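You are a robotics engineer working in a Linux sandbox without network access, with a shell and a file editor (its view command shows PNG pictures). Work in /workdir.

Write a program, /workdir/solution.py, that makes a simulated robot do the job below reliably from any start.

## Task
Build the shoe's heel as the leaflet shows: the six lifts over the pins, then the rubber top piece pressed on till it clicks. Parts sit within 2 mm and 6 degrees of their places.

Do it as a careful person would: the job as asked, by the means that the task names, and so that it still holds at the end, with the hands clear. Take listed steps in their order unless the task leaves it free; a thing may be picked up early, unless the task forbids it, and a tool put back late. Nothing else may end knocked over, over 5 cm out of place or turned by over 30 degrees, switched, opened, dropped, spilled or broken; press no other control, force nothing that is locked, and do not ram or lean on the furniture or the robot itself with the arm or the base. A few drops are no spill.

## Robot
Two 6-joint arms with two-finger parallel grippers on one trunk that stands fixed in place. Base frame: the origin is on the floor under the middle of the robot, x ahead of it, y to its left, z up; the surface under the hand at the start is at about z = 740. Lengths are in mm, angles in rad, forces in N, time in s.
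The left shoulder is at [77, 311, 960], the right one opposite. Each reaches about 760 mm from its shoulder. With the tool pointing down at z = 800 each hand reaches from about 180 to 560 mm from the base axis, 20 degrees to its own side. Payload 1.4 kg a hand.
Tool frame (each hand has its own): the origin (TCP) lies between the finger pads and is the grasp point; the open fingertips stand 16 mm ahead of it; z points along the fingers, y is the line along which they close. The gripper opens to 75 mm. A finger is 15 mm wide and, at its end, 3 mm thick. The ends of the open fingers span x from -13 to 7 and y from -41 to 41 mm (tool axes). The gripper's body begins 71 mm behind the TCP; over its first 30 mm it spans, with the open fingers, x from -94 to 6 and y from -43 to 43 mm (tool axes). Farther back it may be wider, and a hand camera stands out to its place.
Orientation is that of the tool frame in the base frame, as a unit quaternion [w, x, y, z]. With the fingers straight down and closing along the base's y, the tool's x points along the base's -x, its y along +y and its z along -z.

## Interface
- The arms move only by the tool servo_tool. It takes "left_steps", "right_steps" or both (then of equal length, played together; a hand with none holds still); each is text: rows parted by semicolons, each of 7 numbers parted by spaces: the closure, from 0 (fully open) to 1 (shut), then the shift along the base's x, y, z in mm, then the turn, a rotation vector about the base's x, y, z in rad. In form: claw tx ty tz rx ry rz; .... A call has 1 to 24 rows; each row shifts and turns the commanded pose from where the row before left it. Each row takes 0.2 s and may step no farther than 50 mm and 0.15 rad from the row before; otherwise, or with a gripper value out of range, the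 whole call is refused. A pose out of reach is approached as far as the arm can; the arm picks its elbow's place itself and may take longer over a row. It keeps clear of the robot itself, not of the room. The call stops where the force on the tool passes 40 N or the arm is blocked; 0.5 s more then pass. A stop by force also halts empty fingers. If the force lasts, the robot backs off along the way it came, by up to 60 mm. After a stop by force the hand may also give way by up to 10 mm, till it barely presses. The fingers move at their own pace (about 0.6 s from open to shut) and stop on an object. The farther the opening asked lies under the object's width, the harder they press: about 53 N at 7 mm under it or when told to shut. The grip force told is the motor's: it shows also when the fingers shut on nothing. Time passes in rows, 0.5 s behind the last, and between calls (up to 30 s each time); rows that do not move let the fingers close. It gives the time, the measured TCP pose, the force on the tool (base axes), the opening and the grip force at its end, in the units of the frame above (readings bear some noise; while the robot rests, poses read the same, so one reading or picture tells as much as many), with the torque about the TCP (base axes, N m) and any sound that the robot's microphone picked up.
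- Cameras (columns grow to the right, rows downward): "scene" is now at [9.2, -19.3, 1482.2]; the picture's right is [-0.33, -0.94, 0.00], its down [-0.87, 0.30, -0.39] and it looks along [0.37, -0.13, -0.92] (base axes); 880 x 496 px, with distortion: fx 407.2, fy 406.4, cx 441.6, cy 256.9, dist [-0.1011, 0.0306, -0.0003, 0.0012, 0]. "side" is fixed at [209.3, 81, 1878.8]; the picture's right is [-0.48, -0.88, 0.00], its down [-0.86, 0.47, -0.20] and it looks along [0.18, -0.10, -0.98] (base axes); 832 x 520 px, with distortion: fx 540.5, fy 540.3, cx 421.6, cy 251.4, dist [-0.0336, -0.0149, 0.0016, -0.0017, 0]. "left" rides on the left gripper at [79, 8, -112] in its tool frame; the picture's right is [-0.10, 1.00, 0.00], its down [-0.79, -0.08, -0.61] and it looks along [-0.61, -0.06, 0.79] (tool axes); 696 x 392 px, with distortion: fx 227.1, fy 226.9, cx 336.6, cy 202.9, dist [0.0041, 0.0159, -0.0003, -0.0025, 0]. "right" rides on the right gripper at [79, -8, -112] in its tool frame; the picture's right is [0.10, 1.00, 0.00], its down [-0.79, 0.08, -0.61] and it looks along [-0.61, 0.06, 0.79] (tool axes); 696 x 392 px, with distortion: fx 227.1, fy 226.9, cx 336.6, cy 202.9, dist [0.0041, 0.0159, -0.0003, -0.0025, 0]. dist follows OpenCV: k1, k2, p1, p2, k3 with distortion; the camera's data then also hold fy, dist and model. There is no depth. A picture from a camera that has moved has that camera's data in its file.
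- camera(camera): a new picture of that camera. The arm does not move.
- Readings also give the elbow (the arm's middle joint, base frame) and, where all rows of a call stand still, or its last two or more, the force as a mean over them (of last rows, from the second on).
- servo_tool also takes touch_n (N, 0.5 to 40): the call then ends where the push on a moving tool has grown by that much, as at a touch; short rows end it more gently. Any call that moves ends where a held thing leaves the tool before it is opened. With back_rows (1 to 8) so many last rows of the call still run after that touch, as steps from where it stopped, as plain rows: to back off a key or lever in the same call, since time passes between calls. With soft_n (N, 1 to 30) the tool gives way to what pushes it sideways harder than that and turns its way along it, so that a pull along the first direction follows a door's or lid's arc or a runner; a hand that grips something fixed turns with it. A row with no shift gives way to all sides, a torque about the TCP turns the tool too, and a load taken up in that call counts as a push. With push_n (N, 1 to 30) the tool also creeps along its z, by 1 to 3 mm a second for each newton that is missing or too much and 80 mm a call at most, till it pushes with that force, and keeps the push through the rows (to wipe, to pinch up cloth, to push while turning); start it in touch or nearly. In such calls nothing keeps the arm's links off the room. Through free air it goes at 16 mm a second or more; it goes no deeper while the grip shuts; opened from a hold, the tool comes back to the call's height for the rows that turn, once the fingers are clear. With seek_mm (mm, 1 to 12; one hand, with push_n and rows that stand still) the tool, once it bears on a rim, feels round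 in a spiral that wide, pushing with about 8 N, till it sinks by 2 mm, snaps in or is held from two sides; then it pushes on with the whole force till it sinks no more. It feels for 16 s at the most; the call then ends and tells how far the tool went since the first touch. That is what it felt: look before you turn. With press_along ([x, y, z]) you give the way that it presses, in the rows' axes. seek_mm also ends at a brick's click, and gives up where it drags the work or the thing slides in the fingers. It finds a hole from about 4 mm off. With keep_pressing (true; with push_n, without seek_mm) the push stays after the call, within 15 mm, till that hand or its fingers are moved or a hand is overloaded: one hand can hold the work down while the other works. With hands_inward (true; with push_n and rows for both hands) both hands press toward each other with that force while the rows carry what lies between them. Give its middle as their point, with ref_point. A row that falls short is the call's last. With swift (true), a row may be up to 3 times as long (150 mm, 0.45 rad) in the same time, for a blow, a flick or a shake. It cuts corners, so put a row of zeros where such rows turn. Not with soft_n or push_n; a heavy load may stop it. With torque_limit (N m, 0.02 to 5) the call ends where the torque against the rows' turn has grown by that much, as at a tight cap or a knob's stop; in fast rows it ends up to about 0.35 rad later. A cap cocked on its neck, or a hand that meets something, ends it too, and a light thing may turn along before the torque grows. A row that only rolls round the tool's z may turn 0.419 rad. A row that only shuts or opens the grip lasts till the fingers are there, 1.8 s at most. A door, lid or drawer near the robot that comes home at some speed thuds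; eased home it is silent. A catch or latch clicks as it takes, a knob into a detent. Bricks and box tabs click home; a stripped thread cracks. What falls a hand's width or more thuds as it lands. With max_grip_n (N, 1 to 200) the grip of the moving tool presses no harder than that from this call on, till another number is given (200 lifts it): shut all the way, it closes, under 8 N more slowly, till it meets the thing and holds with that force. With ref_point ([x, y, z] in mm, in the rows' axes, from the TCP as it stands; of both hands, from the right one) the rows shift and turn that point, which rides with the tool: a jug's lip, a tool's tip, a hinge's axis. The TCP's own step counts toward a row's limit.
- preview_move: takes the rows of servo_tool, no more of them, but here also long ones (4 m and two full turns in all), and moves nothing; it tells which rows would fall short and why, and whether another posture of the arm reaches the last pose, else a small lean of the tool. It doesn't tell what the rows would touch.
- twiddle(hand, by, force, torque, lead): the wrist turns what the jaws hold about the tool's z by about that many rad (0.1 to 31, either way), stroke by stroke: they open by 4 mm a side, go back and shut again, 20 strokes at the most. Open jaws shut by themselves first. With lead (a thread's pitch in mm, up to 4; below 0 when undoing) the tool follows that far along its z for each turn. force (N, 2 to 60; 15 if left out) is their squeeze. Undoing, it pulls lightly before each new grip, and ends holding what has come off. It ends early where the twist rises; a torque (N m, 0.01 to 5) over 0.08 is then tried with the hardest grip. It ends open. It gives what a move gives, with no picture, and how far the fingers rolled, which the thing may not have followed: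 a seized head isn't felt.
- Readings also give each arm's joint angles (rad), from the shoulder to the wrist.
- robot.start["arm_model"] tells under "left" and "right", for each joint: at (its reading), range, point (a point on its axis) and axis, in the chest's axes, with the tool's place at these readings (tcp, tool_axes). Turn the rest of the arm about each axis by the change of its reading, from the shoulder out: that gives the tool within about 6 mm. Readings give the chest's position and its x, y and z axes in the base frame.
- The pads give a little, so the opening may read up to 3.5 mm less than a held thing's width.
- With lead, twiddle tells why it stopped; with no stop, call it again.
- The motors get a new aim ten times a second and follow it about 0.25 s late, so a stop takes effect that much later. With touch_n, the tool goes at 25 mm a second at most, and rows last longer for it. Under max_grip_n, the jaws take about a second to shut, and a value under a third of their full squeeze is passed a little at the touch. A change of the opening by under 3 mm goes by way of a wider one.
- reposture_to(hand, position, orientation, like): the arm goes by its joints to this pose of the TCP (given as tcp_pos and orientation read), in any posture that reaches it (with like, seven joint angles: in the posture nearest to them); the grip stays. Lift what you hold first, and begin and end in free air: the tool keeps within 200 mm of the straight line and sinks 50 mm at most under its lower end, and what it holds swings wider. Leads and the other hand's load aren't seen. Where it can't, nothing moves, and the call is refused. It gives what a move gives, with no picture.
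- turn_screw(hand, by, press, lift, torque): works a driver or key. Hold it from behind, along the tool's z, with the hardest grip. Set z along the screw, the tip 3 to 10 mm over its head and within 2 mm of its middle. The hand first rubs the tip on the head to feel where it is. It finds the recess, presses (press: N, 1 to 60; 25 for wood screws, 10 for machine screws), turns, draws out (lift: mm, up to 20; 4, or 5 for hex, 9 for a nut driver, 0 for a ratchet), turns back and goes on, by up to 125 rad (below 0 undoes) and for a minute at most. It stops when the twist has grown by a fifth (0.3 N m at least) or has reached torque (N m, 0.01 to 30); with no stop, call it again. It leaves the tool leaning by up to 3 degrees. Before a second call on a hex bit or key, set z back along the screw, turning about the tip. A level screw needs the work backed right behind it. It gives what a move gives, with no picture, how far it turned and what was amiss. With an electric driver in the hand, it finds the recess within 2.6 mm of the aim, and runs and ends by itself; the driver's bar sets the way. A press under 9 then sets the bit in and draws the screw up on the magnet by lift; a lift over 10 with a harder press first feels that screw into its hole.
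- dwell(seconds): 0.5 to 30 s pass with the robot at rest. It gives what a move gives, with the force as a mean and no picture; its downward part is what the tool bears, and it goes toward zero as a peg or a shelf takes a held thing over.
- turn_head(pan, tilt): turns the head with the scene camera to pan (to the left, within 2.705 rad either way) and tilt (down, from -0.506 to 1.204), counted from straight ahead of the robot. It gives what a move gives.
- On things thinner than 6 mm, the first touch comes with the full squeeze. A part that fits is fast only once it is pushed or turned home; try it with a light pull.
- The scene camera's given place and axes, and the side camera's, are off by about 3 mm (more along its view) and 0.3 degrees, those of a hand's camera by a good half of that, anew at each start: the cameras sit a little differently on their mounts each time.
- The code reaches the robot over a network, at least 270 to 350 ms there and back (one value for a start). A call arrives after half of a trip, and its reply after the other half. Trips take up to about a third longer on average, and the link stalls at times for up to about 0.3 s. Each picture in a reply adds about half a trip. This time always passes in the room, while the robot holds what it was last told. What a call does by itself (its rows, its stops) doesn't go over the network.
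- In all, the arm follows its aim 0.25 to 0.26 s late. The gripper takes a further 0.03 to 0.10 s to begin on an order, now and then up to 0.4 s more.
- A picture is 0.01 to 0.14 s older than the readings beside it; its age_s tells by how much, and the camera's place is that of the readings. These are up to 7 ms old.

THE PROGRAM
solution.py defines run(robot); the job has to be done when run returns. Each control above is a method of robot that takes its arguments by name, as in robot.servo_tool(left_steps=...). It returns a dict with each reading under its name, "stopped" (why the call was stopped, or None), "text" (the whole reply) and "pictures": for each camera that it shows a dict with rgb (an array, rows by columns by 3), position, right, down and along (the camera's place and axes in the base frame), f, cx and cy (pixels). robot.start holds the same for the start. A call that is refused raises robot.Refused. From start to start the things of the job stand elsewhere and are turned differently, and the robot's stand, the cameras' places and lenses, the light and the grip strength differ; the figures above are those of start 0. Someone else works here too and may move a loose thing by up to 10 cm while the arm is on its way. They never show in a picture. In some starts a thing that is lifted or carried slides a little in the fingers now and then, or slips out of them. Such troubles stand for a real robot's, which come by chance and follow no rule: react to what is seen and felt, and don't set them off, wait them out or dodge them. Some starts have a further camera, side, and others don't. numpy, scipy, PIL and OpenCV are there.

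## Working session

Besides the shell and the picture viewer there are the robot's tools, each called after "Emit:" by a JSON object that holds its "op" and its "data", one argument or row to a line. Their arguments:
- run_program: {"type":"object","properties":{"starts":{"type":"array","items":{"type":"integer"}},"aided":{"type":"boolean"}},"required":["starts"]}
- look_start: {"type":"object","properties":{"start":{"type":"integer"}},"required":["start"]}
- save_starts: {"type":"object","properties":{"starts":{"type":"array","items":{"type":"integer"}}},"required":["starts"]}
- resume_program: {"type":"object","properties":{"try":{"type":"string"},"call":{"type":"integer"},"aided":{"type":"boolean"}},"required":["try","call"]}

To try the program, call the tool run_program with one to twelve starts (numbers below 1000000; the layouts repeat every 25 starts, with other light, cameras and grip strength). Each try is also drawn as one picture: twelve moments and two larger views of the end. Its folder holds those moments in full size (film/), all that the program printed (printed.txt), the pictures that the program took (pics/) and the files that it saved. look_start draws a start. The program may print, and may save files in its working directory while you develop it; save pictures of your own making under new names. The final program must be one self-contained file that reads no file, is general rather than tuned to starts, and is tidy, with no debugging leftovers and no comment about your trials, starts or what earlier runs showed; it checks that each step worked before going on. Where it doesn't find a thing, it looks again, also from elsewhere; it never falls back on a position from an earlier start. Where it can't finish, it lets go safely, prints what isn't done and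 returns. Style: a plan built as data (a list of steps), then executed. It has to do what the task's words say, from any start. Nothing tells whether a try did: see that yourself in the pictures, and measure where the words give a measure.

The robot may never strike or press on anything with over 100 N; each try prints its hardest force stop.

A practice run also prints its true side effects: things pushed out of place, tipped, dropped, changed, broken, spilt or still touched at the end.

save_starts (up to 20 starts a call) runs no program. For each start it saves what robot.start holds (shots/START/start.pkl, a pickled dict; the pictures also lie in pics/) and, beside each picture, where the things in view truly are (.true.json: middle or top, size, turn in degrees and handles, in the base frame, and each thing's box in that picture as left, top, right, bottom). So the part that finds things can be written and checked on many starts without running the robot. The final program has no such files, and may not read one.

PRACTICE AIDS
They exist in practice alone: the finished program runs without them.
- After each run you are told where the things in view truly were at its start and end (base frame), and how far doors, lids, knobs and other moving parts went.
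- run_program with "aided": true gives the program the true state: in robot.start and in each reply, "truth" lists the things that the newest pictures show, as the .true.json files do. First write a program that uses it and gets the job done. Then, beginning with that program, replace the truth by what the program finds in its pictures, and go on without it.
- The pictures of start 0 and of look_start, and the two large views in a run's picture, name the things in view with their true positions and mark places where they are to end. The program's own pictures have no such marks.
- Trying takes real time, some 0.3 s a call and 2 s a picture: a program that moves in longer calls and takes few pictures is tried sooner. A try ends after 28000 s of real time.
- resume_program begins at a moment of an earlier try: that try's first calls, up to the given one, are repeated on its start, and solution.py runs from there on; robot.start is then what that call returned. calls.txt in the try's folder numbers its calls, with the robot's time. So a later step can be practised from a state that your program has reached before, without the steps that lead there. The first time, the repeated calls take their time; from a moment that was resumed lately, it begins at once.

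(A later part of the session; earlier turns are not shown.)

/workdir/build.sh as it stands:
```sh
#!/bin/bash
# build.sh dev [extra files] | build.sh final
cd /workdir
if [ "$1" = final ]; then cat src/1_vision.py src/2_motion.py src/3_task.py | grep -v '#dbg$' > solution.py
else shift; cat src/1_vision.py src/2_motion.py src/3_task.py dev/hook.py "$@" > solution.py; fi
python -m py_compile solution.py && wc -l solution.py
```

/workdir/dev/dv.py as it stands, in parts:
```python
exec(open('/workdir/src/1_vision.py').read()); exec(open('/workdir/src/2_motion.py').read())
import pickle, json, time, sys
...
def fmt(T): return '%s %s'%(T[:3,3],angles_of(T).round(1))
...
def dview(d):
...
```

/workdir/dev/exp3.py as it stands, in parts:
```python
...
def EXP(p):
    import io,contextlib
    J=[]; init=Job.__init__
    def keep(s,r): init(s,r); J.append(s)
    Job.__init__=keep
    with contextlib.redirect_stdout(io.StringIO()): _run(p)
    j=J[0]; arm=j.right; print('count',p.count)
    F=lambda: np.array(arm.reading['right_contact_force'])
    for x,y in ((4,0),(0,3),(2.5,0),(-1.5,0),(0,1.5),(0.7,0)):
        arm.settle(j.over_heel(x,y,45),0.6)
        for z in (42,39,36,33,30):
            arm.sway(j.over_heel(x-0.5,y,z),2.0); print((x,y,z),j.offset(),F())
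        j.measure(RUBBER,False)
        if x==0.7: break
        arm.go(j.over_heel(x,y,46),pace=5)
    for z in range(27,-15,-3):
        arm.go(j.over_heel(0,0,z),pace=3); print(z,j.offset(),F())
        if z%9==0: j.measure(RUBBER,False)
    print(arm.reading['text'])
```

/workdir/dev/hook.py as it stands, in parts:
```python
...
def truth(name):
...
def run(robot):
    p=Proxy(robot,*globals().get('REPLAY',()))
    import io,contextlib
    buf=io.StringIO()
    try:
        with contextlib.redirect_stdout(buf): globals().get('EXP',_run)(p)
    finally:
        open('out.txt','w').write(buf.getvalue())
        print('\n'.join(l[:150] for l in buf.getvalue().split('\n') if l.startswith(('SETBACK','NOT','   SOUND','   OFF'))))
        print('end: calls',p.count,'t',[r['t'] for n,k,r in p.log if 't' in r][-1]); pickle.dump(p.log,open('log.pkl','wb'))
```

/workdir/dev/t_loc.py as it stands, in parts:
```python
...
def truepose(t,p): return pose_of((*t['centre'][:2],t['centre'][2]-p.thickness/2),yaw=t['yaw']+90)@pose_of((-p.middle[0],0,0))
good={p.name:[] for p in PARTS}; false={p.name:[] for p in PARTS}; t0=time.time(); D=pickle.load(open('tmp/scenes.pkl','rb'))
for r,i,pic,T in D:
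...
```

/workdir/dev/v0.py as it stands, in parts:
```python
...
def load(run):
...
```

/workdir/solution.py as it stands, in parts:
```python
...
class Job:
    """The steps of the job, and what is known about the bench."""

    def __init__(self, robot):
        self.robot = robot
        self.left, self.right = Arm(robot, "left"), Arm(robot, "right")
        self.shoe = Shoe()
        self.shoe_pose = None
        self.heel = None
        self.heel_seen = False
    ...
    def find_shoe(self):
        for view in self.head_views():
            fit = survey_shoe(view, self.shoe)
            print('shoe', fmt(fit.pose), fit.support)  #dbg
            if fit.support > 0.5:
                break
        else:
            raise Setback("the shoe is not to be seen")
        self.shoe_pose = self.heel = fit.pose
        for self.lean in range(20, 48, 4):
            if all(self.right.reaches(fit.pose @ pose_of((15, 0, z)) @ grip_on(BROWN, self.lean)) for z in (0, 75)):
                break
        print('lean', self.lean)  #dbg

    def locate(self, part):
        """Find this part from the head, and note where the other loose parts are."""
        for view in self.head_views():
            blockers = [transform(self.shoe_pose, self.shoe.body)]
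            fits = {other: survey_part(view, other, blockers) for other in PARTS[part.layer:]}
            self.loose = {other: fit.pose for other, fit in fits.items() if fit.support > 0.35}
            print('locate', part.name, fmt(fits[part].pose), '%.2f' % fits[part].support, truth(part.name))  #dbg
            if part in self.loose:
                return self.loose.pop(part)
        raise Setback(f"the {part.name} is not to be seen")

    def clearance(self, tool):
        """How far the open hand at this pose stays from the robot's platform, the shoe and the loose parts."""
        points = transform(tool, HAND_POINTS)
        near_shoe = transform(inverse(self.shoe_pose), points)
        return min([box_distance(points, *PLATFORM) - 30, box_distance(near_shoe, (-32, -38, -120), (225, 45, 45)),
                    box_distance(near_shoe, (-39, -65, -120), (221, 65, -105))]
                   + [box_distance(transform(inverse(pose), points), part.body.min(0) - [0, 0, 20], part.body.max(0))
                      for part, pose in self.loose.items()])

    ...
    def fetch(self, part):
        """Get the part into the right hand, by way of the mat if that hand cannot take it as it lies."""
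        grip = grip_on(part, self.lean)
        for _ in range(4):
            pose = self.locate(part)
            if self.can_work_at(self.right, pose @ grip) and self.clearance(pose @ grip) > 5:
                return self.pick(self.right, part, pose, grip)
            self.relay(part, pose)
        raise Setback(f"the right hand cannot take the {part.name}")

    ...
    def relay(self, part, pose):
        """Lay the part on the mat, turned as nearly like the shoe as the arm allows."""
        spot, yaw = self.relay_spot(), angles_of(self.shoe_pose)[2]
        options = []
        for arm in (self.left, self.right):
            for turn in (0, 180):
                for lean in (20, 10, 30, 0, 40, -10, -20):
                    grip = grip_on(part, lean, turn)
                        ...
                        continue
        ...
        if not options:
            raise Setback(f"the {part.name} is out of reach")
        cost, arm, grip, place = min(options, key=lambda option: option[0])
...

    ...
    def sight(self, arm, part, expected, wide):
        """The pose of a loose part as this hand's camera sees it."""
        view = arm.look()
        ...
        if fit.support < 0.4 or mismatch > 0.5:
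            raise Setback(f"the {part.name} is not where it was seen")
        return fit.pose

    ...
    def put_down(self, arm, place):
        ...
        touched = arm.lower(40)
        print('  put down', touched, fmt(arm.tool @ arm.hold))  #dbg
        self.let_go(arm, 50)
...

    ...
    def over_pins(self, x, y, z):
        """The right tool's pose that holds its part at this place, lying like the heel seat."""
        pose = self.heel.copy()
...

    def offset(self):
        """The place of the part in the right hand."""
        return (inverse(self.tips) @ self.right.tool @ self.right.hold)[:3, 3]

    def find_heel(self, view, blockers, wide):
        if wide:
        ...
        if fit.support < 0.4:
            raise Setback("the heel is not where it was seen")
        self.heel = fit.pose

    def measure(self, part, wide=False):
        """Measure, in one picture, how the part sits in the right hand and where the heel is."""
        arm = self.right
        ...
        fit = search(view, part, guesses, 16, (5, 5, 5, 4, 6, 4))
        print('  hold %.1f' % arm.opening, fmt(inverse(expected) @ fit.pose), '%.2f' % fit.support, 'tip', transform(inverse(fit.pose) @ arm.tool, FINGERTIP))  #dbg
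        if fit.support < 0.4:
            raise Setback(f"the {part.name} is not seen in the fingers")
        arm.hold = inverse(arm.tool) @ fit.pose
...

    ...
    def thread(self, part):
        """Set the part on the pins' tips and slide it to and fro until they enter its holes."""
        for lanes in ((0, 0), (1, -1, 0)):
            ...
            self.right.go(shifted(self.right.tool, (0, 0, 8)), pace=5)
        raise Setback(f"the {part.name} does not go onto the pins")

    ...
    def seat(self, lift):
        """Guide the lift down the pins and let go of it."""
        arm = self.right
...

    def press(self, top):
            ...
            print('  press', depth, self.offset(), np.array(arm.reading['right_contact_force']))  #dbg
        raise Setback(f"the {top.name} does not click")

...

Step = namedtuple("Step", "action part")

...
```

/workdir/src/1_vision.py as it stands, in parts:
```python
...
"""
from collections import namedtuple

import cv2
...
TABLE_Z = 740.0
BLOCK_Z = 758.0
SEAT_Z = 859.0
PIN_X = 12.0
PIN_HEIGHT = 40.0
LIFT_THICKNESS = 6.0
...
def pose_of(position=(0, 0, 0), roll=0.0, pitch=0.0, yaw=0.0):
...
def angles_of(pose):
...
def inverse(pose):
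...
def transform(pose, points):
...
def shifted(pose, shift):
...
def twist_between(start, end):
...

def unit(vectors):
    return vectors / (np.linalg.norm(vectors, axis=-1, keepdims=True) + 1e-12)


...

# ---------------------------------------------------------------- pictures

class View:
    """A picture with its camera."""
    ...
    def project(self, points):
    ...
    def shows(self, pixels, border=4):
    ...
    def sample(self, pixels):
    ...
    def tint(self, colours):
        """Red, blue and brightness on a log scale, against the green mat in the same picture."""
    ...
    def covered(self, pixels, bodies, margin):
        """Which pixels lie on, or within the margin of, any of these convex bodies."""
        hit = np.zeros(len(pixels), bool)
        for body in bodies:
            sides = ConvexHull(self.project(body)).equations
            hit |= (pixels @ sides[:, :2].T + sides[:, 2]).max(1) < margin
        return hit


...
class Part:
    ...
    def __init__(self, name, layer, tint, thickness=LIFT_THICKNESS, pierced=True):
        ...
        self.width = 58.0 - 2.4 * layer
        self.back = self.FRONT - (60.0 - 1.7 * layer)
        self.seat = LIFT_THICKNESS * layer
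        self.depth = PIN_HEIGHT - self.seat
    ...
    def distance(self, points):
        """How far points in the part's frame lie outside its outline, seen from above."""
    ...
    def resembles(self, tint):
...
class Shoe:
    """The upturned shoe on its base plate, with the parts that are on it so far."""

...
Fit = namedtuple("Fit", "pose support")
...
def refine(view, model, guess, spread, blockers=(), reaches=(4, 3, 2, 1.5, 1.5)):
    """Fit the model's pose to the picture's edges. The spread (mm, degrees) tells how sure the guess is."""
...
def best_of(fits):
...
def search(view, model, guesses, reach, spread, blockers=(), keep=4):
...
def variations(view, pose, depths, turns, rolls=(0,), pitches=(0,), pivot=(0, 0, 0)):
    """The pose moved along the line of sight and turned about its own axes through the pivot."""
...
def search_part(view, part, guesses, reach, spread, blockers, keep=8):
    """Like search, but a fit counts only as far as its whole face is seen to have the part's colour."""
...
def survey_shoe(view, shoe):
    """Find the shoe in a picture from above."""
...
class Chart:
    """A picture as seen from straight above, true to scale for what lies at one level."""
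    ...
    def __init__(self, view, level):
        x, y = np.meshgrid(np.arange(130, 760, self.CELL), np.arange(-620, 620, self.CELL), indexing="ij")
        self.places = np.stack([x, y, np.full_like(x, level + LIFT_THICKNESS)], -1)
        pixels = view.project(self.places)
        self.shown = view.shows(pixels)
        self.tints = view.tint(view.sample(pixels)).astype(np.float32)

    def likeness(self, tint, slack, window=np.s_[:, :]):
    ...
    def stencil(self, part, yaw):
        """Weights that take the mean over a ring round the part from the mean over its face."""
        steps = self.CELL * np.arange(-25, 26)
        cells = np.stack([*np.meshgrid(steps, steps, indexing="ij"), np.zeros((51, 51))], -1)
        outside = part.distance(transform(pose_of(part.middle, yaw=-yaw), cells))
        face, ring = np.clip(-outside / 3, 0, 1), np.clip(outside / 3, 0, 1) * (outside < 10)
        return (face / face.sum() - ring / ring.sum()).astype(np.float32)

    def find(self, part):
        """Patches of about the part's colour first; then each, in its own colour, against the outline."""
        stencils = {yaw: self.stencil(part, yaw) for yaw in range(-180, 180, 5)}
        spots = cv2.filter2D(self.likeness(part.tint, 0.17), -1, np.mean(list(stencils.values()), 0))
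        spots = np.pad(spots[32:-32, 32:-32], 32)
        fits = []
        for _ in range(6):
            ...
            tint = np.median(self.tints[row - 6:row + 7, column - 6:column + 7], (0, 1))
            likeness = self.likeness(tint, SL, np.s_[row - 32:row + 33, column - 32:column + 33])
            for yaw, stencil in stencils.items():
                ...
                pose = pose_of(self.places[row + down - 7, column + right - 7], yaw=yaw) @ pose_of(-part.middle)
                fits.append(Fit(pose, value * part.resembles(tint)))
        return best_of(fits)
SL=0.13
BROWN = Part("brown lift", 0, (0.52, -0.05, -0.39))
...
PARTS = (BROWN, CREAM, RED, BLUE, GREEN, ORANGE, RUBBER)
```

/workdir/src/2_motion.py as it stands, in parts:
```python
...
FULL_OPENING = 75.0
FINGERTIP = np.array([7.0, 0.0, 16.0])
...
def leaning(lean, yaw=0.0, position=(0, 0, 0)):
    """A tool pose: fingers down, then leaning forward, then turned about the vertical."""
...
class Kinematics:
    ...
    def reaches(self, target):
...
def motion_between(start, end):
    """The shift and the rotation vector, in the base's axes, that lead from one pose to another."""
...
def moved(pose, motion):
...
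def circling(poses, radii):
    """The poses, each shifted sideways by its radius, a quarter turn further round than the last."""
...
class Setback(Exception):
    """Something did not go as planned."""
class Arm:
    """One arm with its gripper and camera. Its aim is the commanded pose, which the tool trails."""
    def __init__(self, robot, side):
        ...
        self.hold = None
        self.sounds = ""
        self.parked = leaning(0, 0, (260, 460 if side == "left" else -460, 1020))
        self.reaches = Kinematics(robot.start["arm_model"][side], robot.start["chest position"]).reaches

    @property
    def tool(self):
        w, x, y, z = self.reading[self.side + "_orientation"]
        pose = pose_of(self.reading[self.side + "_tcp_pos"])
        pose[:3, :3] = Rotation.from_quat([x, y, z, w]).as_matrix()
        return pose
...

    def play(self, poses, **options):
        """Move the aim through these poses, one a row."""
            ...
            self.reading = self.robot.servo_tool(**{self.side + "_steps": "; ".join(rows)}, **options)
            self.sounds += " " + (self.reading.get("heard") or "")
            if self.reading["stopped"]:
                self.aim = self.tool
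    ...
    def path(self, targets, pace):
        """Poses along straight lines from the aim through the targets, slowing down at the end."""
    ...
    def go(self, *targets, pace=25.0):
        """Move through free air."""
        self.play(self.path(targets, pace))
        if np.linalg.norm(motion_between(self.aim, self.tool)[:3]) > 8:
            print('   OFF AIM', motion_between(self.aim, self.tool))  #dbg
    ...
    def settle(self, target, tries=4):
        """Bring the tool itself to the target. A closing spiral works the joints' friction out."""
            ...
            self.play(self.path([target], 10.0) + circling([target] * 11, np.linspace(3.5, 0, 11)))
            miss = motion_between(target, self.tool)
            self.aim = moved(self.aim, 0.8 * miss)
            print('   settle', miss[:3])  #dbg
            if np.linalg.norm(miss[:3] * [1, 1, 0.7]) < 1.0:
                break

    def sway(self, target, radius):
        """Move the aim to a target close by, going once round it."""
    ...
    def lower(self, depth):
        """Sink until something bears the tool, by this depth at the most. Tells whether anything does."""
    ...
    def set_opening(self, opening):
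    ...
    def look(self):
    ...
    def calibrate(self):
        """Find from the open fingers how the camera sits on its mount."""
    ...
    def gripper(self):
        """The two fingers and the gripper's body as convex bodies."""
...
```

```bash
cd /workdir; python - <<'EOF'
p='src/1_vision.py'; s=open(p).read()
s=s.replace('''        """Weights that take the mean over a ring round the part from the mean over its face."""''','''        """Weights that take the mean over a ring round the part, and over its holes, from that over its face."""''')
s=s.replace('''        outside = part.distance(transform(pose_of(part.middle, yaw=-yaw), cells))
        face, ring = np.clip(-outside / 3, 0, 1), np.clip(outside / 3, 0, 1) * (outside < 10)
        return (face / face.sum() - ring / ring.sum()).astype(np.float32)
''','''        cells = transform(pose_of(part.middle, yaw=-yaw), cells)
        outside = part.distance(cells)
        face, ring = np.clip(-outside / 3, 0, 1), np.clip(outside / 3, 0, 1) * (outside < 10)
        holes = np.exp(-((abs(cells[..., 0]) - PIN_X) ** 2 + cells[..., 1] ** 2) / part.HOLE_RADIUS ** 2)
        share = HS * part.pierced
        return (face / face.sum() - (1 - share) * ring / ring.sum() - share * holes / holes.sum()).astype(np.float32)
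''').replace("SL=0.13","SL=0.11;HS=0.15")
open(p,'w').write(s)
EOF
export OMP_NUM_THREADS=1 OPENBLAS_NUM_THREADS=1; (python dev/t_loc.py "SL=0.11;HS=0.15" > tmp/o1.txt 2>&1 & python dev/t_loc.py "SL=0.09;HS=0.25" > tmp/o2.txt 2>&1; wait); cat tmp/o1.txt tmp/o2.txt
```

```text
brown  18 score [0.73 0.76 0.79] xy [5.74 8.05 8.06] yaw [1. 2. 2.] false 0.23
cream  36 score [0.86 0.87 0.89] xy [ 5.1  12.37 14.  ] yaw [2. 3. 3.] false 0.54
red li 36 score [0.69 0.73 0.78] xy [4.73 7.41 7.8 ] yaw [1. 3. 4.] false 0.0
blue l 55 score [0.69 0.73 0.8 ] xy [ 5.81 10.51 15.14] yaw [1. 3. 4.] false 0.0
green  73 score [0.54 0.61 0.8 ] xy [ 5.07  9.62 14.04] yaw [1. 3. 3.] false 0.42
orange 74 score [0.68 0.7  0.75] xy [5.62 7.43 7.67] yaw [2. 3. 3.] false 0
rubber 102 score [0.76 0.83 0.89] xy [ 5.42  9.22 15.14] yaw [1. 4. 5.] false 0
0.650963685091804
brown  18 score [0.67 0.7  0.76] xy [5.74 8.05 8.06] yaw [1.  2.3 4. ] false 0.18
cream  36 score [0.84 0.84 0.86] xy [ 5.1  12.37 14.  ] yaw [2. 3. 3.] false 0.48
red li 36 score [0.6  0.66 0.71] xy [5.2  7.86 8.06] yaw [1.   3.25 4.  ] false 0.0
blue l 55 score [0.61 0.66 0.74] xy [ 5.1  10.51 15.14] yaw [1. 3. 3.] false 0.0
green  73 score [0.63 0.67 0.74] xy [ 5.02  9.62 14.04] yaw [1. 3. 3.] false 0.37
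orange 74 score [0.61 0.64 0.69] xy [5.49 7.45 7.67] yaw [2. 3. 3.] false 0
rubber 102 score [0.71 0.8  0.86] xy [ 5.42  9.22 15.14] yaw [1. 4. 5.] false 0
0.5867003856920728
```

```bash
cd /workdir; python - <<'EOF'
p='src/1_vision.py'; s=open(p).read()
s=s.replace("SL=0.11;HS=0.15\n\n","").replace("self.likeness(tint, SL,","self.likeness(tint, 0.095,").replace("share = HS * part","share = 0.22 * part")
open(p,'w').write(s)
EOF
cat > dev/t6.py <<'EOF'
exec(open('dev/dv.py').read())
S=[];t0=time.time()
for r in sys.argv[1:]:
    for d in pickle.load(open(f'tmp/ex_{r}.pkl','rb')):
        if d['kind']!='sight' or 'pose' not in d: continue
        v,a=dview(d); p=PARTS[d['layer']]; e=d['args'][0]; wide=d['kw']['wide']
        g=variations(v,e,(-24,-12,0,12,24) if wide else (-6,0,6),(-6,0,6),(0,),(-5,0,5),p.middle)
        f=search_part(v,p,g,50 if wide else 16,(20,20,20,4,4,10),a.gripper())
        raw=refine(v,p,f.pose,(20,20,20,4,4,10),a.gripper(),(1.5,)).support; old=refine(v,p,d['pose'],(20,20,20,4,4,10),a.gripper(),(1.5,)).support
        E=inverse(d['pose'])@f.pose; S.append((d['layer'],f.support,raw))
        if abs(angles_of(E)).max()>2.5 or f.support<0.45: print(r,d['call'],p.name[:5],wide,fmt(E),'score %.2f raw %.2f old %.2f'%(f.support,raw,old))
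S=np.array(S); print([(k,np.percentile(S[S[:,0]==k,1],[0,50])) for k in range(7)],(time.time()-t0)/len(S))
EOF
export OMP_NUM_THREADS=1 OPENBLAS_NUM_THREADS=1; (python dev/t6.py 013_start{1,2,3} > tmp/o1.txt 2>&1 & python dev/t6.py 013_start{4,5,12} > tmp/o2.txt 2>&1; wait); cat tmp/o1.txt tmp/o2.txt
```

```text
013_start2 175 blue  True [-1.27  0.04 -0.95] [-0.9 -5.3 -0.1] score 0.84 raw 0.85 old 0.70
[(0, array([0.69, 0.78])), (1, array([0.63, 0.78])), (2, array([0.72, 0.78])), (3, array([0.73, 0.84])), (4, array([0.68, 0.77])), (5, array([0.8 , 0.85])), (6, array([0.73, 0.92]))] 0.3448539564484044
013_start4 61 cream True [ 2.26  0.09 -0.25] [-0.3  4.4 -0.3] score 0.78 raw 0.78 old 0.71
013_start4 63 cream False [3.18 0.13 0.06] [-0.5  4.4 -0.5] score 0.57 raw 0.73 old 0.70
013_start12 140 blue  True [-0.98 -0.07 -1.32] [ 0.5 -5.   0.5] score 0.70 raw 0.71 old 0.69
013_start12 192 green True [-2.36 -0.44  0.75] [ 1.  -4.3  0.8] score 0.50 raw 0.49 old 0.48
013_start12 225 orang True [-0.27  0.38 -2.52] [ 2.5 -4.7 -0.7] score 0.67 raw 0.67 old 0.64
[(0, array([0.56, 0.75])), (1, array([0.57, 0.78])), (2, array([0.67, 0.71])), (3, array([0.59, 0.76])), (4, array([0.48, 0.71])), (5, array([0.63, 0.74])), (6, array([0.48, 0.81]))] 0.3318055205874973
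```

```bash
cd /workdir; python - <<'EOF'
p='src/1_vision.py'; s=open(p).read()
s=s.replace('''    def find(self, part):
        """Patches of about the part's colour first; then each, in its own colour, against the outline."""
        stencils = {yaw: self.stencil(part, yaw) for yaw in range(-180, 180, 5)}
        spots = cv2.filter2D(self.likeness(part.tint, 0.17), -1, np.mean(list(stencils.values()), 0))
        spots = np.pad(spots[32:-32, 32:-32], 32)
''','''    def find(self, part, allowed):
        """Patches of about the part's colour first; then each, in its own colour, against the outline."""
        stencils = {yaw: self.stencil(part, yaw) for yaw in range(-180, 180, 5)}
        spots = cv2.filter2D(self.likeness(part.tint, 0.17), -1, np.mean(list(stencils.values()), 0))
        spots = np.pad((spots * allowed)[32:-32, 32:-32], 32)
''')
s=s.replace('''        x, y = np.meshgrid(np.arange(130, 760, self.CELL), np.arange(-620, 620, self.CELL), indexing="ij")
        self.places = np.stack([x, y, np.full_like(x, level + LIFT_THICKNESS)], -1)
        pixels = view.project(self.places)
        self.shown = view.shows(pixels)
        self.tints = view.tint(view.sample(pixels)).astype(np.float32)
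''','''        x, y = np.meshgrid(np.arange(100, 730, self.CELL), np.arange(-600, 600, self.CELL), indexing="ij")
        self.places = np.stack([x, y, np.full_like(x, level + LIFT_THICKNESS)], -1)
        self.pixels = view.project(self.places)
        self.shown = view.shows(self.pixels)
        self.tints = view.tint(view.sample(self.pixels)).astype(np.float32)
''')
s=s.replace('''        hit = np.zeros(len(pixels), bool)''','''        hit = np.zeros(pixels.shape[:-1], bool)''').replace("sides[:, 2]).max(1) < margin","sides[:, 2]).max(-1) < margin")
s=s.replace('''        self.back = self.FRONT - (60.0 - 1.7 * layer)
''','''        self.length = 60.0 - 1.7 * layer
        self.back = self.FRONT - self.length
''')
s=s.replace('''def unit(vectors):''','''def gap_between(start, end):
    """How far two poses are apart, in mm and in degrees."""
    twist = twist_between(start, end)
    return np.linalg.norm(twist[:3]), np.degrees(np.linalg.norm(twist[3:]))


def unit(vectors):''')
open(p,'w').write(s)

p='src/2_motion.py'; s=open(p).read()
s=s.replace("self.tool)[:3]) > 8:","self.tool)[:3]) > 12:")
s=s.replace('''        self.sounds = ""
''','''        self.clicked = False
''').replace('''            self.sounds += " " + (self.reading.get("heard") or "")
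''','''            self.clicked |= any(sound in (self.reading.get("heard") or "") for sound in ("snap", "click"))
''')
s=s.replace('''        self.parked = leaning(0, 0, (260, 460 if side == "left" else -460, 1020))
''','''        outward = 1 if side == "left" else -1
        self.parked = leaning(0, 0, (260, 460 * outward, 1020))
        self.lookout = leaning(0, -30 * outward, (400, 200 * outward, 960))
''')
s=s.replace('''            miss = motion_between(target, self.tool)
            self.aim = moved(self.aim, 0.8 * miss)
            print('   settle', miss[:3])  #dbg
''','''            miss = motion_between(target, self.tool)
            print('   settle', miss[:3])  #dbg
            if np.linalg.norm(miss[:3]) > 15:
                raise Setback(f"something is in the {self.side} hand's way")
            self.aim = moved(self.aim, 0.8 * miss)
''')
open(p,'w').write(s)
EOF
cat > src/3_task.py <<'EOF'

# ---------------------------------------------------------------- the job

HEAD_POSES = ((0.0, 0.98), (0.0, 1.2), (0.5, 0.98), (-0.5, 0.98))
RELAY_SPOTS = [np.array([350, y, TABLE_Z]) for y in (0, -40, 40, -80, 80, -120, 120, -160)]
PLATFORM_BOX = ((-300, -400, 0), (190, 400, 920))
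SHOE_BOXES = (((-32, -33, -60), (225, 33, 45)), ((80, -48, -60), (225, 48, 45)),
              ((-10, -12, -105), (200, 12, 0)), ((-39, -65, -120), (221, 65, -105)))
HAND_POINTS = np.array([[x, side * y, z] for side in (-1, 1) for z, y, xs in (
    (16, 41, (-13, 7)), (-8, 45, (-25, 7)), (-32, 52, (-38, 7)), (-55, 63, (-50, 7)),
    (-71, 45, (-94, -60, -30, 7)), (-71, 15, (-94,)), (-105, 45, (-94, 7)), (-105, 15, (-94, 95))) for x in xs])
PADS = (10.5, 0, 3)
HOVER = (0, 0, 50)
MAX_SETBACKS = 7


def grip_on(part, lean, turn=0):
    """The tool's pose in the frame of a part that it holds by the rim: turned by 0, by the straight sides."""
    centre = (part.middle[0] if turn % 180 else PADS[0], 0, part.thickness - LIFT_THICKNESS)
    return pose_of(centre, yaw=turn) @ leaning(lean, 0, (-5.5, 0, 0)) @ pose_of(-FINGERTIP)


def box_distance(points, low, high):
    """How far each point lies outside a box; negative inside it."""
    beyond = np.maximum(low - points, points - high)
    return np.linalg.norm(np.maximum(beyond, 0), axis=-1) + np.minimum(beyond.max(-1), 0)


class Job:
    """The steps of the job, and what is known about the bench."""

    def __init__(self, robot):
        self.robot = robot
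        self.left, self.right = Arm(robot, "left"), Arm(robot, "right")
        self.shoe = Shoe()
        self.shoe_pose = None     # as seen from the head
        self.heel = None          # the same frame, as last seen from the right hand
        self.heel_seen = False
        self.lean = None          # the right hand's lean at the pins
        self.bench = None         # the latest chart of the bench
        self.loose = {}           # the other loose parts' poses
        self.mistaken = []        # places where a doubtful match proved to be no part

    # Looking round

    def prepare(self, _):
        for arm in (self.right, self.left):
            arm.set_opening(FULL_OPENING)
            arm.go(arm.parked, pace=40)
            arm.calibrate()

    def fixed_views(self):
        for pan, tilt in HEAD_POSES:
            self.robot.turn_head(pan=pan, tilt=tilt)
            yield View(self.robot.camera(camera="scene")["pictures"]["scene"])
        if "side" in self.robot.start["pictures"]:
            yield View(self.robot.camera(camera="side")["pictures"]["side"])

    def all_views(self):
        yield from self.fixed_views()
        for arm in (self.right, self.left):
            self.travel(arm, arm.lookout)
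            view = arm.look()
            self.park(arm)
            yield view

    def find_shoe(self, _):
        """Find the shoe, or see that it stands where it stood."""
        for view in self.fixed_views():
            fit = survey_shoe(view, self.shoe)
            print('shoe', fmt(fit.pose), '%.2f' % fit.support)  #dbg
            if fit.support > 0.5:
                break
        else:
            raise Setback("the shoe is not to be seen")
        if self.shoe_pose is not None and np.less(gap_between(self.shoe_pose, fit.pose), (10, 3)).all():
            return
        self.shoe_pose, self.heel, self.heel_seen = fit.pose, fit.pose, False
        for self.lean in range(20, 48, 4):
            if all(self.right.reaches(fit.pose @ pose_of((15, 0, z)) @ grip_on(BROWN, self.lean)) for z in (0, 75)):
                break
        print('lean', self.lean)  #dbg

    def locate(self, part):
        """Find this part on the bench or on the shoe, and note where the other loose parts are."""
        fits = []
        for view in self.all_views():
            self.bench, top = Chart(view, BLOCK_Z), Chart(view, SEAT_Z + 25)
            in_view = ~view.covered(self.bench.pixels, [transform(self.shoe_pose, self.shoe.body)], 0.0)
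            on_shoe = box_distance(transform(inverse(self.shoe_pose), top.places), *SHOE_BOXES[0]) < 5
            others = {other: self.bench.find(other, in_view) for other in PARTS[part.layer + 1:]}
            self.loose.pop(part, None)
            self.loose.update({other: fit.pose for other, fit in others.items() if fit.support > 0.55})
            fit = best_of([self.bench.find(part, in_view), top.find(part, on_shoe)])
            print('locate', part.name, fmt(fit.pose), '%.2f' % fit.support, truth(part.name))  #dbg
            if fit.support > 0.55:
                return fit.pose
            if all(gap_between(fit.pose, pose)[0] > 40 for pose in self.mistaken):
                fits.append(fit)
        fit = best_of(fits)
        if fit.support < 0.25:
            raise Setback(f"the {part.name} is not to be seen")
        return fit.pose

    def sight(self, arm, part, expected, wide):
        """The pose of a loose part as this hand's camera sees it."""
        view, fingers = arm.look(), arm.gripper()
        depths = (-24, -12, 0, 12, 24) if wide else (-6, 0, 6)
        guesses = variations(view, expected, depths, (-6, 0, 6), (0,), (-5, 0, 5), part.middle)
        fit = search_part(view, part, guesses, 50 if wide else 16, (20, 20, 20, 4, 4, 10), fingers)
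        if wide and fit.support < 0.55:
            tilts = (-36, -18, 0, 18, 36)
            guesses = variations(view, expected, (-18, 0, 18), range(0, 360, 15), tilts, tilts, part.middle)
            fit = best_of([fit, search_part(view, part, guesses, 50, (20, 20, 20, 10, 10, 10), fingers, keep=30)])
        print('  sight', arm.side, fmt(fit.pose), '%.2f' % fit.support, truth(part.name))  #dbg
        if fit.support < 0.33:
            self.mistaken.append(expected)
            raise Setback(f"the {part.name} is not where it was seen")
        return fit.pose

    # Moving about

    def clearance(self, tool):
        """How far the open hand at this pose stays from the robot's platform, the shoe and the loose parts."""
        boxes = [(np.eye(4), *PLATFORM_BOX)] + [(self.shoe_pose, *box) for box in SHOE_BOXES]
        boxes += [(pose, part.body.min(0) - [0, 0, 20], part.body.max(0)) for part, pose in self.loose.items()]
        return min(box_distance(transform(inverse(pose) @ tool, HAND_POINTS), low, high).min()
                   for pose, low, high in boxes)

    @staticmethod
    def can_work_at(arm, tool):
        return arm.reaches(tool) and arm.reaches(shifted(tool, HOVER))

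    def travel(self, arm, target, pace=35.0):
        """Go to the target by the lowest way that keeps clear."""
        def raised(pose, level):
            return shifted(pose, (0, 0, max(0, level - pose[2, 3])))

        routes = [[target]]
        for level in SEAT_Z + np.array([0, 40, 80]):
            start, end = raised(arm.aim, level), raised(target, level)
            routes += [[*stops, target] for stops in ([start], [end], [start, end]) if all(map(arm.reaches, stops))]
        enough = min(22, self.clearance(arm.aim), self.clearance(target)) - 2
        arm.go(*max(routes, key=lambda route: min(enough, *map(self.clearance, arm.path(route, 15.0)))), pace=pace)

    def park(self, arm):
        if not arm.is_parked:
            self.travel(arm, arm.parked)

    # Fetching a part

    def fetch(self, part):
        """Get the part into the right hand, by way of the mat if that hand cannot take it as it lies."""
        pose = self.locate(part)
        for _ in range(6):
            arm, grip, place = self.choose_grasp(part, pose)
            self.park(self.left if arm is self.right else self.right)
            self.travel(arm, shifted(pose @ grip, HOVER))
            expected, pose = pose, self.sight(arm, part, pose, wide=True)
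            if np.greater(gap_between(expected, pose), (45, 15)).any():
                continue
            self.grasp(arm, part, pose, grip)
            if place is None:
                return
            self.rise(arm, 35)
            self.put_down(arm, place)
            pose = self.locate(part)
        raise Setback(f"the right hand cannot take the {part.name}")

    def choose_grasp(self, part, pose):
        """The arm, the grip and, unless the part can go straight to the pins, a place for it on the mat."""
        grip = grip_on(part, self.lean)
        if self.can_work_at(self.right, pose @ grip) and self.clearance(pose @ grip) > 0:
            return self.right, grip, None
        options, bare = [], self.relay_place()
        for arm, turn, lean in product((self.left, self.right), (0, 180, 90, -90), range(-20, 41, 10)):
            grip = grip_on(part, lean, turn)
            room = self.clearance(pose @ grip)
            if room < -12 or not self.can_work_at(arm, pose @ grip):
                continue
            for miss in sorted(range(-150, 151, 30), key=abs):
                place = bare @ pose_of(yaw=miss)
                if self.clearance(place @ grip) > 5 and self.can_work_at(arm, place @ grip):
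                    cost = 20 * max(0, 10 - room) + abs(miss) + abs(lean - 20) + 15 * bool(turn % 180)
                    options.append((cost, arm, grip, place))
                    break
        if not options:
            raise Setback(f"the {part.name} is out of reach")
        print('relay', [(o[0], o[1].side, angles_of(o[2]).round(), fmt(o[3])) for o in [min(options, key=lambda option: option[0])]])  #dbg
        return min(options, key=lambda option: option[0])[1:]

    def relay_place(self):
        """A bare patch of the mat, for a part that is turned like the shoe."""
        def clutter(spot):
            around = abs(self.bench.places - spot).max(-1) < 55
            parts = sum(np.linalg.norm(pose[:3, 3] - spot) < 100 for pose in self.loose.values())
            return parts + max(0.05, 1 - self.bench.likeness(0, 0.35, around).mean())
        return pose_of(min(RELAY_SPOTS, key=clutter), yaw=angles_of(self.shoe_pose)[2])

    def grasp(self, arm, part, pose, grip):
        arm.go(shifted(pose @ grip, (0, 0, 14)), pace=10)
        pose = self.sight(arm, part, pose, wide=False)
        arm.settle(pose @ grip)
        arm.hold = inverse(arm.tool) @ pose
        arm.set_opening(0)
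        self.check_grip(arm, part)

    @staticmethod
    def check_grip(arm, part):
        span = part.width if abs(arm.hold[1, 1]) > 0.7 else part.length
        if abs(arm.opening + 1.5 - span) > 3.5:
            raise Setback(f"the {part.name} is not held by its rim")

    @staticmethod
    def rise(arm, height):
        arm.go(shifted(arm.aim, (0, 0, height)), pace=12)

    def put_down(self, arm, place):
        tool = place @ inverse(arm.hold)
        self.travel(arm, shifted(tool, HOVER), pace=25)
        arm.go(shifted(tool, (0, 0, 14)), pace=12)
        touched = arm.lower(40)
        print('  put down', touched, fmt(arm.tool @ arm.hold))  #dbg
        if not touched:
            raise Setback("the mat was not felt")
        self.let_go(arm, 50)
        self.park(arm)

    def let_go(self, arm, height):
        """Ease any push, open the fingers and rise."""
        arm.play(arm.path([shifted(arm.aim, (0, 0, arm.tool[2, 3] - arm.aim[2, 3] - 2))], 10.0))
        arm.hold = None
        arm.set_opening(FULL_OPENING)
        self.rise(arm, height)

    # Working at the heel. Places are measured from the pins' tips, in level axes along the shoe.

    @property
    def tips(self):
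        return pose_of(transform(self.heel, (0, 0, PIN_HEIGHT)), yaw=angles_of(self.heel)[2])

    def over_pins(self, x, y, z):
        """The right tool's pose that holds its part at this place, lying like the heel seat."""
        pose = self.heel.copy()
        pose[:3, 3] = transform(self.tips, (x, y, z))
        return pose @ inverse(self.right.hold)

    def offset(self):
        """The place of the part in the right hand."""
        return (inverse(self.tips) @ self.right.tool @ self.right.hold)[:3, 3]

    def is_on_pins(self):
        """Whether the pins are in the holes of the part in the right hand."""
        x, y, z = self.offset()
        askew = gap_between(self.heel, self.right.tool @ self.right.hold)[1]
        return self.right.clicked or (np.hypot(x, y) < 6 and z < -1.5 and askew < 12)

    def find_heel(self, view, blockers):
        fit = refine(view, self.shoe, self.heel, (3, 3, 3, 2, 2, 2), blockers)
        if not self.heel_seen or fit.support < 0.5:
            guesses = variations(view, self.heel, (-12, 0, 12), (-4, 0, 4), (-4, 0, 4), (-4, 0, 4))
            fit = best_of([fit, search(view, self.shoe, guesses, 40, (20, 20, 20, 5, 5, 6), blockers, keep=8)])
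        print('  heel', fmt(fit.pose), '%.2f' % fit.support)  #dbg
        self.heel_seen = fit.support > 0.4
        if not self.heel_seen:
            raise Setback("the heel is not where it was seen")
        self.heel = fit.pose

    def measure(self, part):
        """Measure, in one picture, how the part sits in the right hand and where the heel is."""
        arm = self.right
        self.check_grip(arm, part)
        view = arm.look()
        guesses = variations(view, arm.tool @ arm.hold, (-5, 0, 5), (0,), (0,), range(-24, 25, 6), PADS)
        fit = search(view, part, guesses, 16, (5, 5, 5, 4, 6, 4), keep=6)
        print('  hold %.1f' % arm.opening, fmt(inverse(arm.tool @ arm.hold) @ fit.pose), '%.2f' % fit.support, 'tip', transform(inverse(fit.pose) @ arm.tool, FINGERTIP))  #dbg
        if fit.support < 0.45:
            raise Setback(f"the {part.name} is not seen in the fingers")
        arm.hold = inverse(arm.tool) @ fit.pose
        self.find_heel(view, arm.gripper() + [transform(fit.pose, part.body)])
        print('  rel', self.offset(), angles_of(inverse(self.heel) @ fit.pose).round(1), truth(part.name))  #dbg
        if np.greater(gap_between(grip_on(part, self.lean), inverse(arm.hold)), (12, 14)).any():
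            raise Setback(f"the {part.name} has slid in the fingers")

    def carry(self, part):
        """Bring the part over the pins from behind the heel, unless it was taken from on them."""
        if self.is_on_pins():
            return
        height = 18 if self.heel_seen else 35
        self.rise(self.right, 35)
        if self.offset()[2] < 0 or np.hypot(*self.offset()[:2]) > 60:
            self.travel(self.right, self.over_pins(-75, 0, height), pace=25)
        self.right.go(self.over_pins(0, 0, height), pace=20)
        self.measure(part)

    def thread(self, part):
        """Set the part on the pins' tips and slide it to and fro until they enter its holes."""
        if self.is_on_pins():
            return
        for lanes in ((0, 0), (1, -1, 0)):
            self.right.settle(self.over_pins(0, 0, 6), tries=1)
            self.measure(part)
            if self.feel_for_holes(part, lanes):
                return
            self.right.go(shifted(self.right.tool, (0, 0, 8)), pace=5)
        raise Setback(f"the {part.name} does not go onto the pins")

    def feel_for_holes(self, part, lanes):
        arm = self.right
        x, y, level = part.bias, 0.0, 0.0
        arm.settle(self.over_pins(x, y, 4), tries=3)
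        print('   start', self.offset())  #dbg
        arm.play(circling([self.over_pins(x - 0.5, y, z) for z in np.linspace(3, -9, 17)], [2.0] * 8 + [3.0] * 8 + [0]))
        way = -1 if self.offset()[0] > part.bias + 0.8 else 1
        for lane in lanes:
            for _ in range(16):
                at = self.offset()
                print('   feel', np.array([x, y]), at, np.array(arm.reading['right_contact_force']))  #dbg
                if abs(x - at[0]) > 9:
                    x, y = at[:2]
                    for push in (7, 11):
                        arm.sway(self.over_pins(x, y, at[2] - push), 2.5)
                    print('   sinks', self.offset())  #dbg
                if self.has_sunk(part):
                    return True
                if way * (at[0] - part.bias) > 3.5:
                    break
                if at[2] > level - 1.5:
                    x += 1.2 * way
                    y += 0.5 * (lane - at[1])
                level = at[2]
                arm.sway(self.over_pins(x, y, level - 7), 3.5)
            way = -way
        return self.has_sunk(part)

    def has_sunk(self, part):
        return self.right.clicked or self.offset()[2] < -min(5.0, 0.6 * part.depth)

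    def seat(self, lift):
        """Guide the lift down the pins and let go of it."""
        arm = self.right
        self.measure(lift)
        if not self.is_on_pins():
            raise Setback(f"the {lift.name} is not on the pins")
        x, y, z = self.offset()
        arm.play(arm.path([self.over_pins(x, y, min(z - 2, 3 - lift.depth))], 3.0))
        for _ in range(4):
            arm.sway(shifted(arm.aim, (0, 0, -5)), 2.5)
            print('  seat', self.offset(), -lift.depth, np.array(arm.reading['right_contact_force']))  #dbg
            if self.offset()[2] < 1.5 - lift.depth:
                break
        self.let_go(arm, 30)

    def press(self, top):
        """Push the top piece down until it clicks, and a little more."""
        arm = self.right
        self.measure(top)
        x, y, z = self.offset()
        for push in range(10, 60, 6):
            arm.play(arm.path([self.over_pins(x, y, z - push)], 4.0))
            print('  press', push, self.offset(), np.array(arm.reading['right_contact_force']))  #dbg
            if arm.clicked and push >= 22:
                return self.let_go(arm, 30)
        raise Setback(f"the {top.name} does not click")

    def check(self, part):
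        """See that the part lies in its place on the heel, and withdraw."""
        arm = self.right
        view = arm.look()
        seat = pose_of((0, 0, part.seat))
        self.find_heel(view, arm.gripper() + [transform(self.heel @ seat, part.body)])
        guesses = [self.heel @ pose_of((0, 0, z)) for z in np.arange(part.seat, PIN_HEIGHT + 1, 4)]
        fit = search_part(view, part, guesses, 6, (1, 1, 10, 3, 3, 2), arm.gripper())
        print('  SEATED', fmt(inverse(self.heel @ seat) @ fit.pose), '%.2f' % fit.support, truth(part.name))  #dbg
        if fit.support < 0.3 or np.greater(gap_between(self.heel @ seat, fit.pose), (5, 8)).any():
            raise Setback(f"the {part.name} is not seen in its place")
        self.shoe.stack.append(part)
        self.mistaken = []

    def withdraw(self, part):
        self.right.go(self.tips @ pose_of((-40, 0, 40)) @ grip_on(part, self.lean))
        self.park(self.right)

    def free_hands(self, _):
        """Leave a held part on the pins if it is on them, else on the mat, and park the arms."""
        for arm in (self.right, self.left):
            if arm.is_parked:
                continue
            arm.look()  #dbg
            if arm.hold is None or arm.opening < 12 or (arm is self.right and self.is_on_pins()):
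                self.let_go(arm, 45)
                self.park(arm)
            else:
                self.rise(arm, 45)
                self.put_down(arm, self.relay_place())


Step = namedtuple("Step", "action part")


def make_plan():
    plan = [Step(Job.prepare, None)]
    for part in PARTS:
        actions = (Job.find_shoe, Job.fetch, Job.carry, Job.thread, Job.seat if part.pierced else Job.press,
                   Job.check, Job.withdraw)
        plan += [Step(action, part) for action in actions]
    return plan


def run(robot):
    """Carry out the plan. After a setback, free the hands and take up the first part that is not yet on."""
    job, plan, setbacks = Job(robot), make_plan(), Counter()
    steps = list(plan)
    while steps:
        action, part = steps.pop(0)
        print('==', action.__name__, part and part.name, 'call', robot.count)  #dbg
        try:
            action(job, part)
        except (Setback, robot.Refused) as setback:
            print(f"Setback: {setback}")
            done = len(job.shoe.stack)
            setbacks[done] += 1
            steps = [Step(Job.free_hands, None)] if setbacks[done] <= MAX_SETBACKS + 2 else []
            if setbacks[done] <= MAX_SETBACKS:
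                steps += [step for step in plan if step.part in PARTS[done:]]
    missing = PARTS[len(job.shoe.stack):]
    print("Not done: " + ", ".join(part.name for part in missing) if missing else "The heel is built.")
EOF
python - <<'EOF'
p='/workdir/src/1_vision.py'; s=open(p).read()
s=s.replace("from collections import namedtuple\n","from collections import Counter, namedtuple\nfrom itertools import product\n")
open(p,'w').write(s)
p='/workdir/src/2_motion.py'; s=open(p).read()
s=s.replace('''    def play(self, poses''','''    @property
    def is_parked(self):
        return gap_between(self.aim, self.parked)[0] < 20

    def play(self, poses''')
open(p,'w').write(s)
p='/workdir/dev/hook.py'; s=open(p).read()
s=s.replace("('SETBACK','NOT','   SOUND','   OFF')","('Setback','Not done','FAULT','   OFF')")
open(p,'w').write(s)
EOF
./build.sh dev
cat > dev/t7.py <<'EOF'
# locate + find_shoe with a stack, from logged scenes
exec(open('dev/dv.py').read()); exec(open('src/3_task.py').read())
class R: pass
S=[];Q=[]
for r,i,pic,T in pickle.load(open('tmp/scenes.pkl','rb'))[int(sys.argv[1])::2]:
    v=View(pic); shoe=Shoe(); shoe.stack=[p for p in PARTS if p.name.split()[0] in T and T[p.name.split()[0]]['centre'][2]>850]
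    if shoe.stack: shoe.stack=list(PARTS[:max(p.layer for p in shoe.stack)+1])
    t=T['upturned']; G=pose_of((*t['centre'][:2],SEAT_Z),yaw=t['yaw']+90)@pose_of((-92,0,0))
    f=survey_shoe(v,shoe); S.append((len(shoe.stack),f.support,*twist_between(G,f.pose)[:3],gap_between(G,f.pose)[1]))
    top=Chart(v,SEAT_Z+25); on=box_distance(transform(inverse(f.pose),top.places),*SHOE_BOXES[0])<5
    for p in PARTS:
        g=top.find(p,on); is_top=bool(shoe.stack) and p is shoe.stack[-1]
        if is_top or p not in shoe.stack: Q.append((p.layer,is_top,g.support,*gap_between(G@pose_of((0,0,p.seat)),g.pose)))
S=np.array(S);Q=np.array(Q)
for k in np.unique(S[:,0]): print('stack',k,'support',S[S[:,0]==k,1].min().round(2),'mean',S[S[:,0]==k,2:].mean(0),'max',abs(S[S[:,0]==k,2:]).max(0))
for k in range(7):
    a=Q[(Q[:,0]==k)&(Q[:,1]==1)]; b=Q[(Q[:,0]==k)&(Q[:,1]==0)]
    print(k,'top',len(a),*( (a[:,2].min().round(2),a[:,3:].max(0)) if len(a) else ()),'false',b[:,2].max().round(2))
EOF
export OMP_NUM_THREADS=1 OPENBLAS_NUM_THREADS=1; (python dev/t7.py 0 > tmp/o1.txt 2>&1 & python dev/t7.py 1 > tmp/o2.txt 2>&1; wait); cat tmp/o1.txt tmp/o2.txt
```

```text
1125 solution.py
stack 0.0 support 0.84 mean [0.86 2.15 1.55 0.75] max [2.71 5.83 3.39 1.06]
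stack 1.0 support 0.84 mean [0.87 0.51 3.07 0.54] max [8.33 4.95 5.59 0.73]
stack 3.0 support 0.84 mean [-0.06  2.24  2.75  0.79] max [3.68 5.75 4.72 1.75]
stack 4.0 support 0.78 mean [1.13 0.55 3.66 0.75] max [7.89 4.84 6.16 1.3 ]
stack 6.0 support 0.76 mean [0.87 1.2  2.32 0.92] max [4.97 5.65 5.53 1.81]
0 top 9 0.57 [ 34.01 170.  ] false 0.0
1 top 0 false 0.0
2 top 9 0.59 [17.72  3.  ] false 0.0
3 top 10 0.62 [ 11.93 179.  ] false 0.0
4 top 0 false 0.0
5 top 14 0.64 [10.91  7.  ] false 0.0
6 top 0 false 0.69
stack 0.0 support 0.85 mean [1.82 0.44 2.19 0.64] max [5.98 4.78 4.85 1.12]
stack 1.0 support 0.83 mean [-0.62  2.13  2.62  0.57] max [3.78 5.88 6.16 0.86]
stack 3.0 support 0.84 mean [1.05 0.5  3.48 0.71] max [8.32 4.82 6.   1.68]
stack 4.0 support 0.77 mean [0.05 2.27 2.57 0.83] max [3.67 5.72 5.03 1.58]
stack 5.0 support 0.82 mean [ 1.1  -1.84  3.72  0.57] max [1.1  1.84 3.72 0.57]
stack 6.0 support 0.77 mean [0.63 0.45 3.68 0.66] max [4.93 4.77 6.38 1.36]
0 top 9 0.58 [ 33.64 177.  ] false 0.0
1 top 0 false 0.0
2 top 10 0.54 [ 19.68 180.  ] false 0.0
3 top 8 0.66 [11.17  3.  ] false 0.0
4 top 1 0.71 [  9.38 179.  ] false 0.0
5 top 14 0.66 [13.55  3.  ] false 0.0
6 top 0 false 0.68
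```

```bash
cd /workdir; python - <<'EOF'
p='src/1_vision.py'; s=open(p).read()
s=s.replace("def find(self, part, allowed):","def find(self, part, trust):").replace("(spots * allowed)","(spots * (trust > 0))")
s=s.replace("fits.append(Fit(pose, value * part.resembles(tint)))","fits.append(Fit(pose, value * part.resembles(tint) * trust[row, column]))")
open(p,'w').write(s)
p='src/3_task.py'; s=open(p).read()
a=s.index("    def locate(self"); b=s.index("    def sight(self")
s=s[:a]+'''    def locate(self, part):
        """Find this part, looking from one place after another until it is clearly seen."""
        fits = []
        self.loose.pop(part, None)
        for view in self.all_views():
            fits.append(self.on_bench(view, part))
            if fits[-1].support < CLEARLY:
                fits.append(self.on_shoe(view, part))
            print('locate', part.name, fmt(fits[-1].pose), np.array([f.support for f in fits]), truth(part.name))  #dbg
            if best_of(fits).support >= CLEARLY:
                break
        if best_of(fits).support < 0.2:
            raise Setback(f"the {part.name} is not to be seen")
        return best_of(fits).pose

    def trust(self, chart):
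        """Less for each time that a hand went to a place in vain."""
        return 0.7 ** sum(np.linalg.norm(chart.places - pose[:3, 3], axis=-1) < 45 for pose in self.tried_in_vain)

    def on_bench(self, view, part):
        """Look for the part on the boards and the mat, and note where the other loose parts are."""
        self.bench = Chart(view, BLOCK_Z)
        in_view = ~view.covered(self.bench.pixels, [transform(self.shoe_pose, self.shoe.body)], 0.0)
        others = {other: self.bench.find(other, in_view) for other in PARTS[part.layer + 1:]}
        self.loose.update({other: fit.pose for other, fit in others.items() if fit.support >= CLEARLY})
        return self.bench.find(part, in_view * self.trust(self.bench))

    def on_shoe(self, view, part):
        """Look for the part on the shoe. How it is turned there is left to the hand's camera."""
        chart = Chart(view, SEAT_Z + max(20, part.seat))
        over_sole = box_distance(transform(inverse(self.shoe_pose), chart.places), (-25, -22, 0), (200, 22, 60)) < 0
        fit = chart.find(part, over_sole * self.trust(chart))
        pose = pose_of(transform(fit.pose, part.middle), yaw=angles_of(self.shoe_pose)[2]) @ pose_of(-part.middle)
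        return Fit(pose, fit.support)

'''+s[b:]
s=s.replace("self.mistaken = []        # places where a doubtful match proved to be no part","self.tried_in_vain = []   # poses at which the present part was expected, but not found").replace("self.mistaken","self.tried_in_vain")
s=s.replace("MAX_SETBACKS = 7","CLEARLY = 0.55\nMAX_SETBACKS = 7")
open(p,'w').write(s)
EOF
cat > dev/fault.py <<'EOF'

# ---- fault injection: FAULTS[start fingerprint] chosen from the shoe position
_play=Arm.play; STATE={'step':None,'rows':0,'done':set()}
def _wrap(name):
    f=getattr(Job,name)
    def g(s,*a,**k):
        part=next((x for x in a if isinstance(x,Part)),None)
        if part: STATE['part']=part
        old=STATE['step'],STATE['rows']; STATE.update(step=name,rows=0)
        try: return f(s,*a,**k)
        finally: STATE['step'],STATE['rows']=old
    g.__name__=name; setattr(Job,name,g)
for _n in ('fetch','put_down','carry','thread','feel_for_holes','seat','press'): _wrap(_n)
def play(s,poses,**o):
    for key in PLAN:
        layer,step,row=key
        if key not in STATE['done'] and s.hold is not None and s.opening<62 and STATE.get('part') is PARTS[layer] and STATE['step']==step and STATE['rows']+len(poses)>row:
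            STATE['done'].add(key); k=max(0,row-STATE['rows'])
            if k: _play(s,poses[:k])
            c=s.closure; s.closure=1-(s.opening+9)/75; _play(s,[s.aim]*5); print('FAULT',PARTS[layer].name[:3],step,row,s.side,s.tool[:3,3].round()); s.closure=c; _play(s,[s.aim]*4)
            raise Setback('injected slip')
    STATE['rows']+=len(poses); _play(s,poses,**o)
Arm.play=play
_run2=run
def run(robot):
    global PLAN
    rng=np.random.default_rng(int(abs(robot.start['pictures']['scene']['position'][0])*1000+robot.start['right_tcp_pos'][0]*10))
    PLAN=[]
    for layer in LAYERS:
        step=rng.choice(STEPS)
        if step=='put_down' and layer in (0,2,5): step='carry'
        PLAN.append((layer,str(step),int(rng.integers(0,{'carry':18,'put_down':14,'thread':12,'feel_for_holes':30,'seat':3}[step]))))
    _run2(robot)
LAYERS=range(7); STEPS=['carry','carry','put_down','thread','feel_for_holes']
EOF
./build.sh dev dev/fault.py
```

```text
1174 solution.py
```

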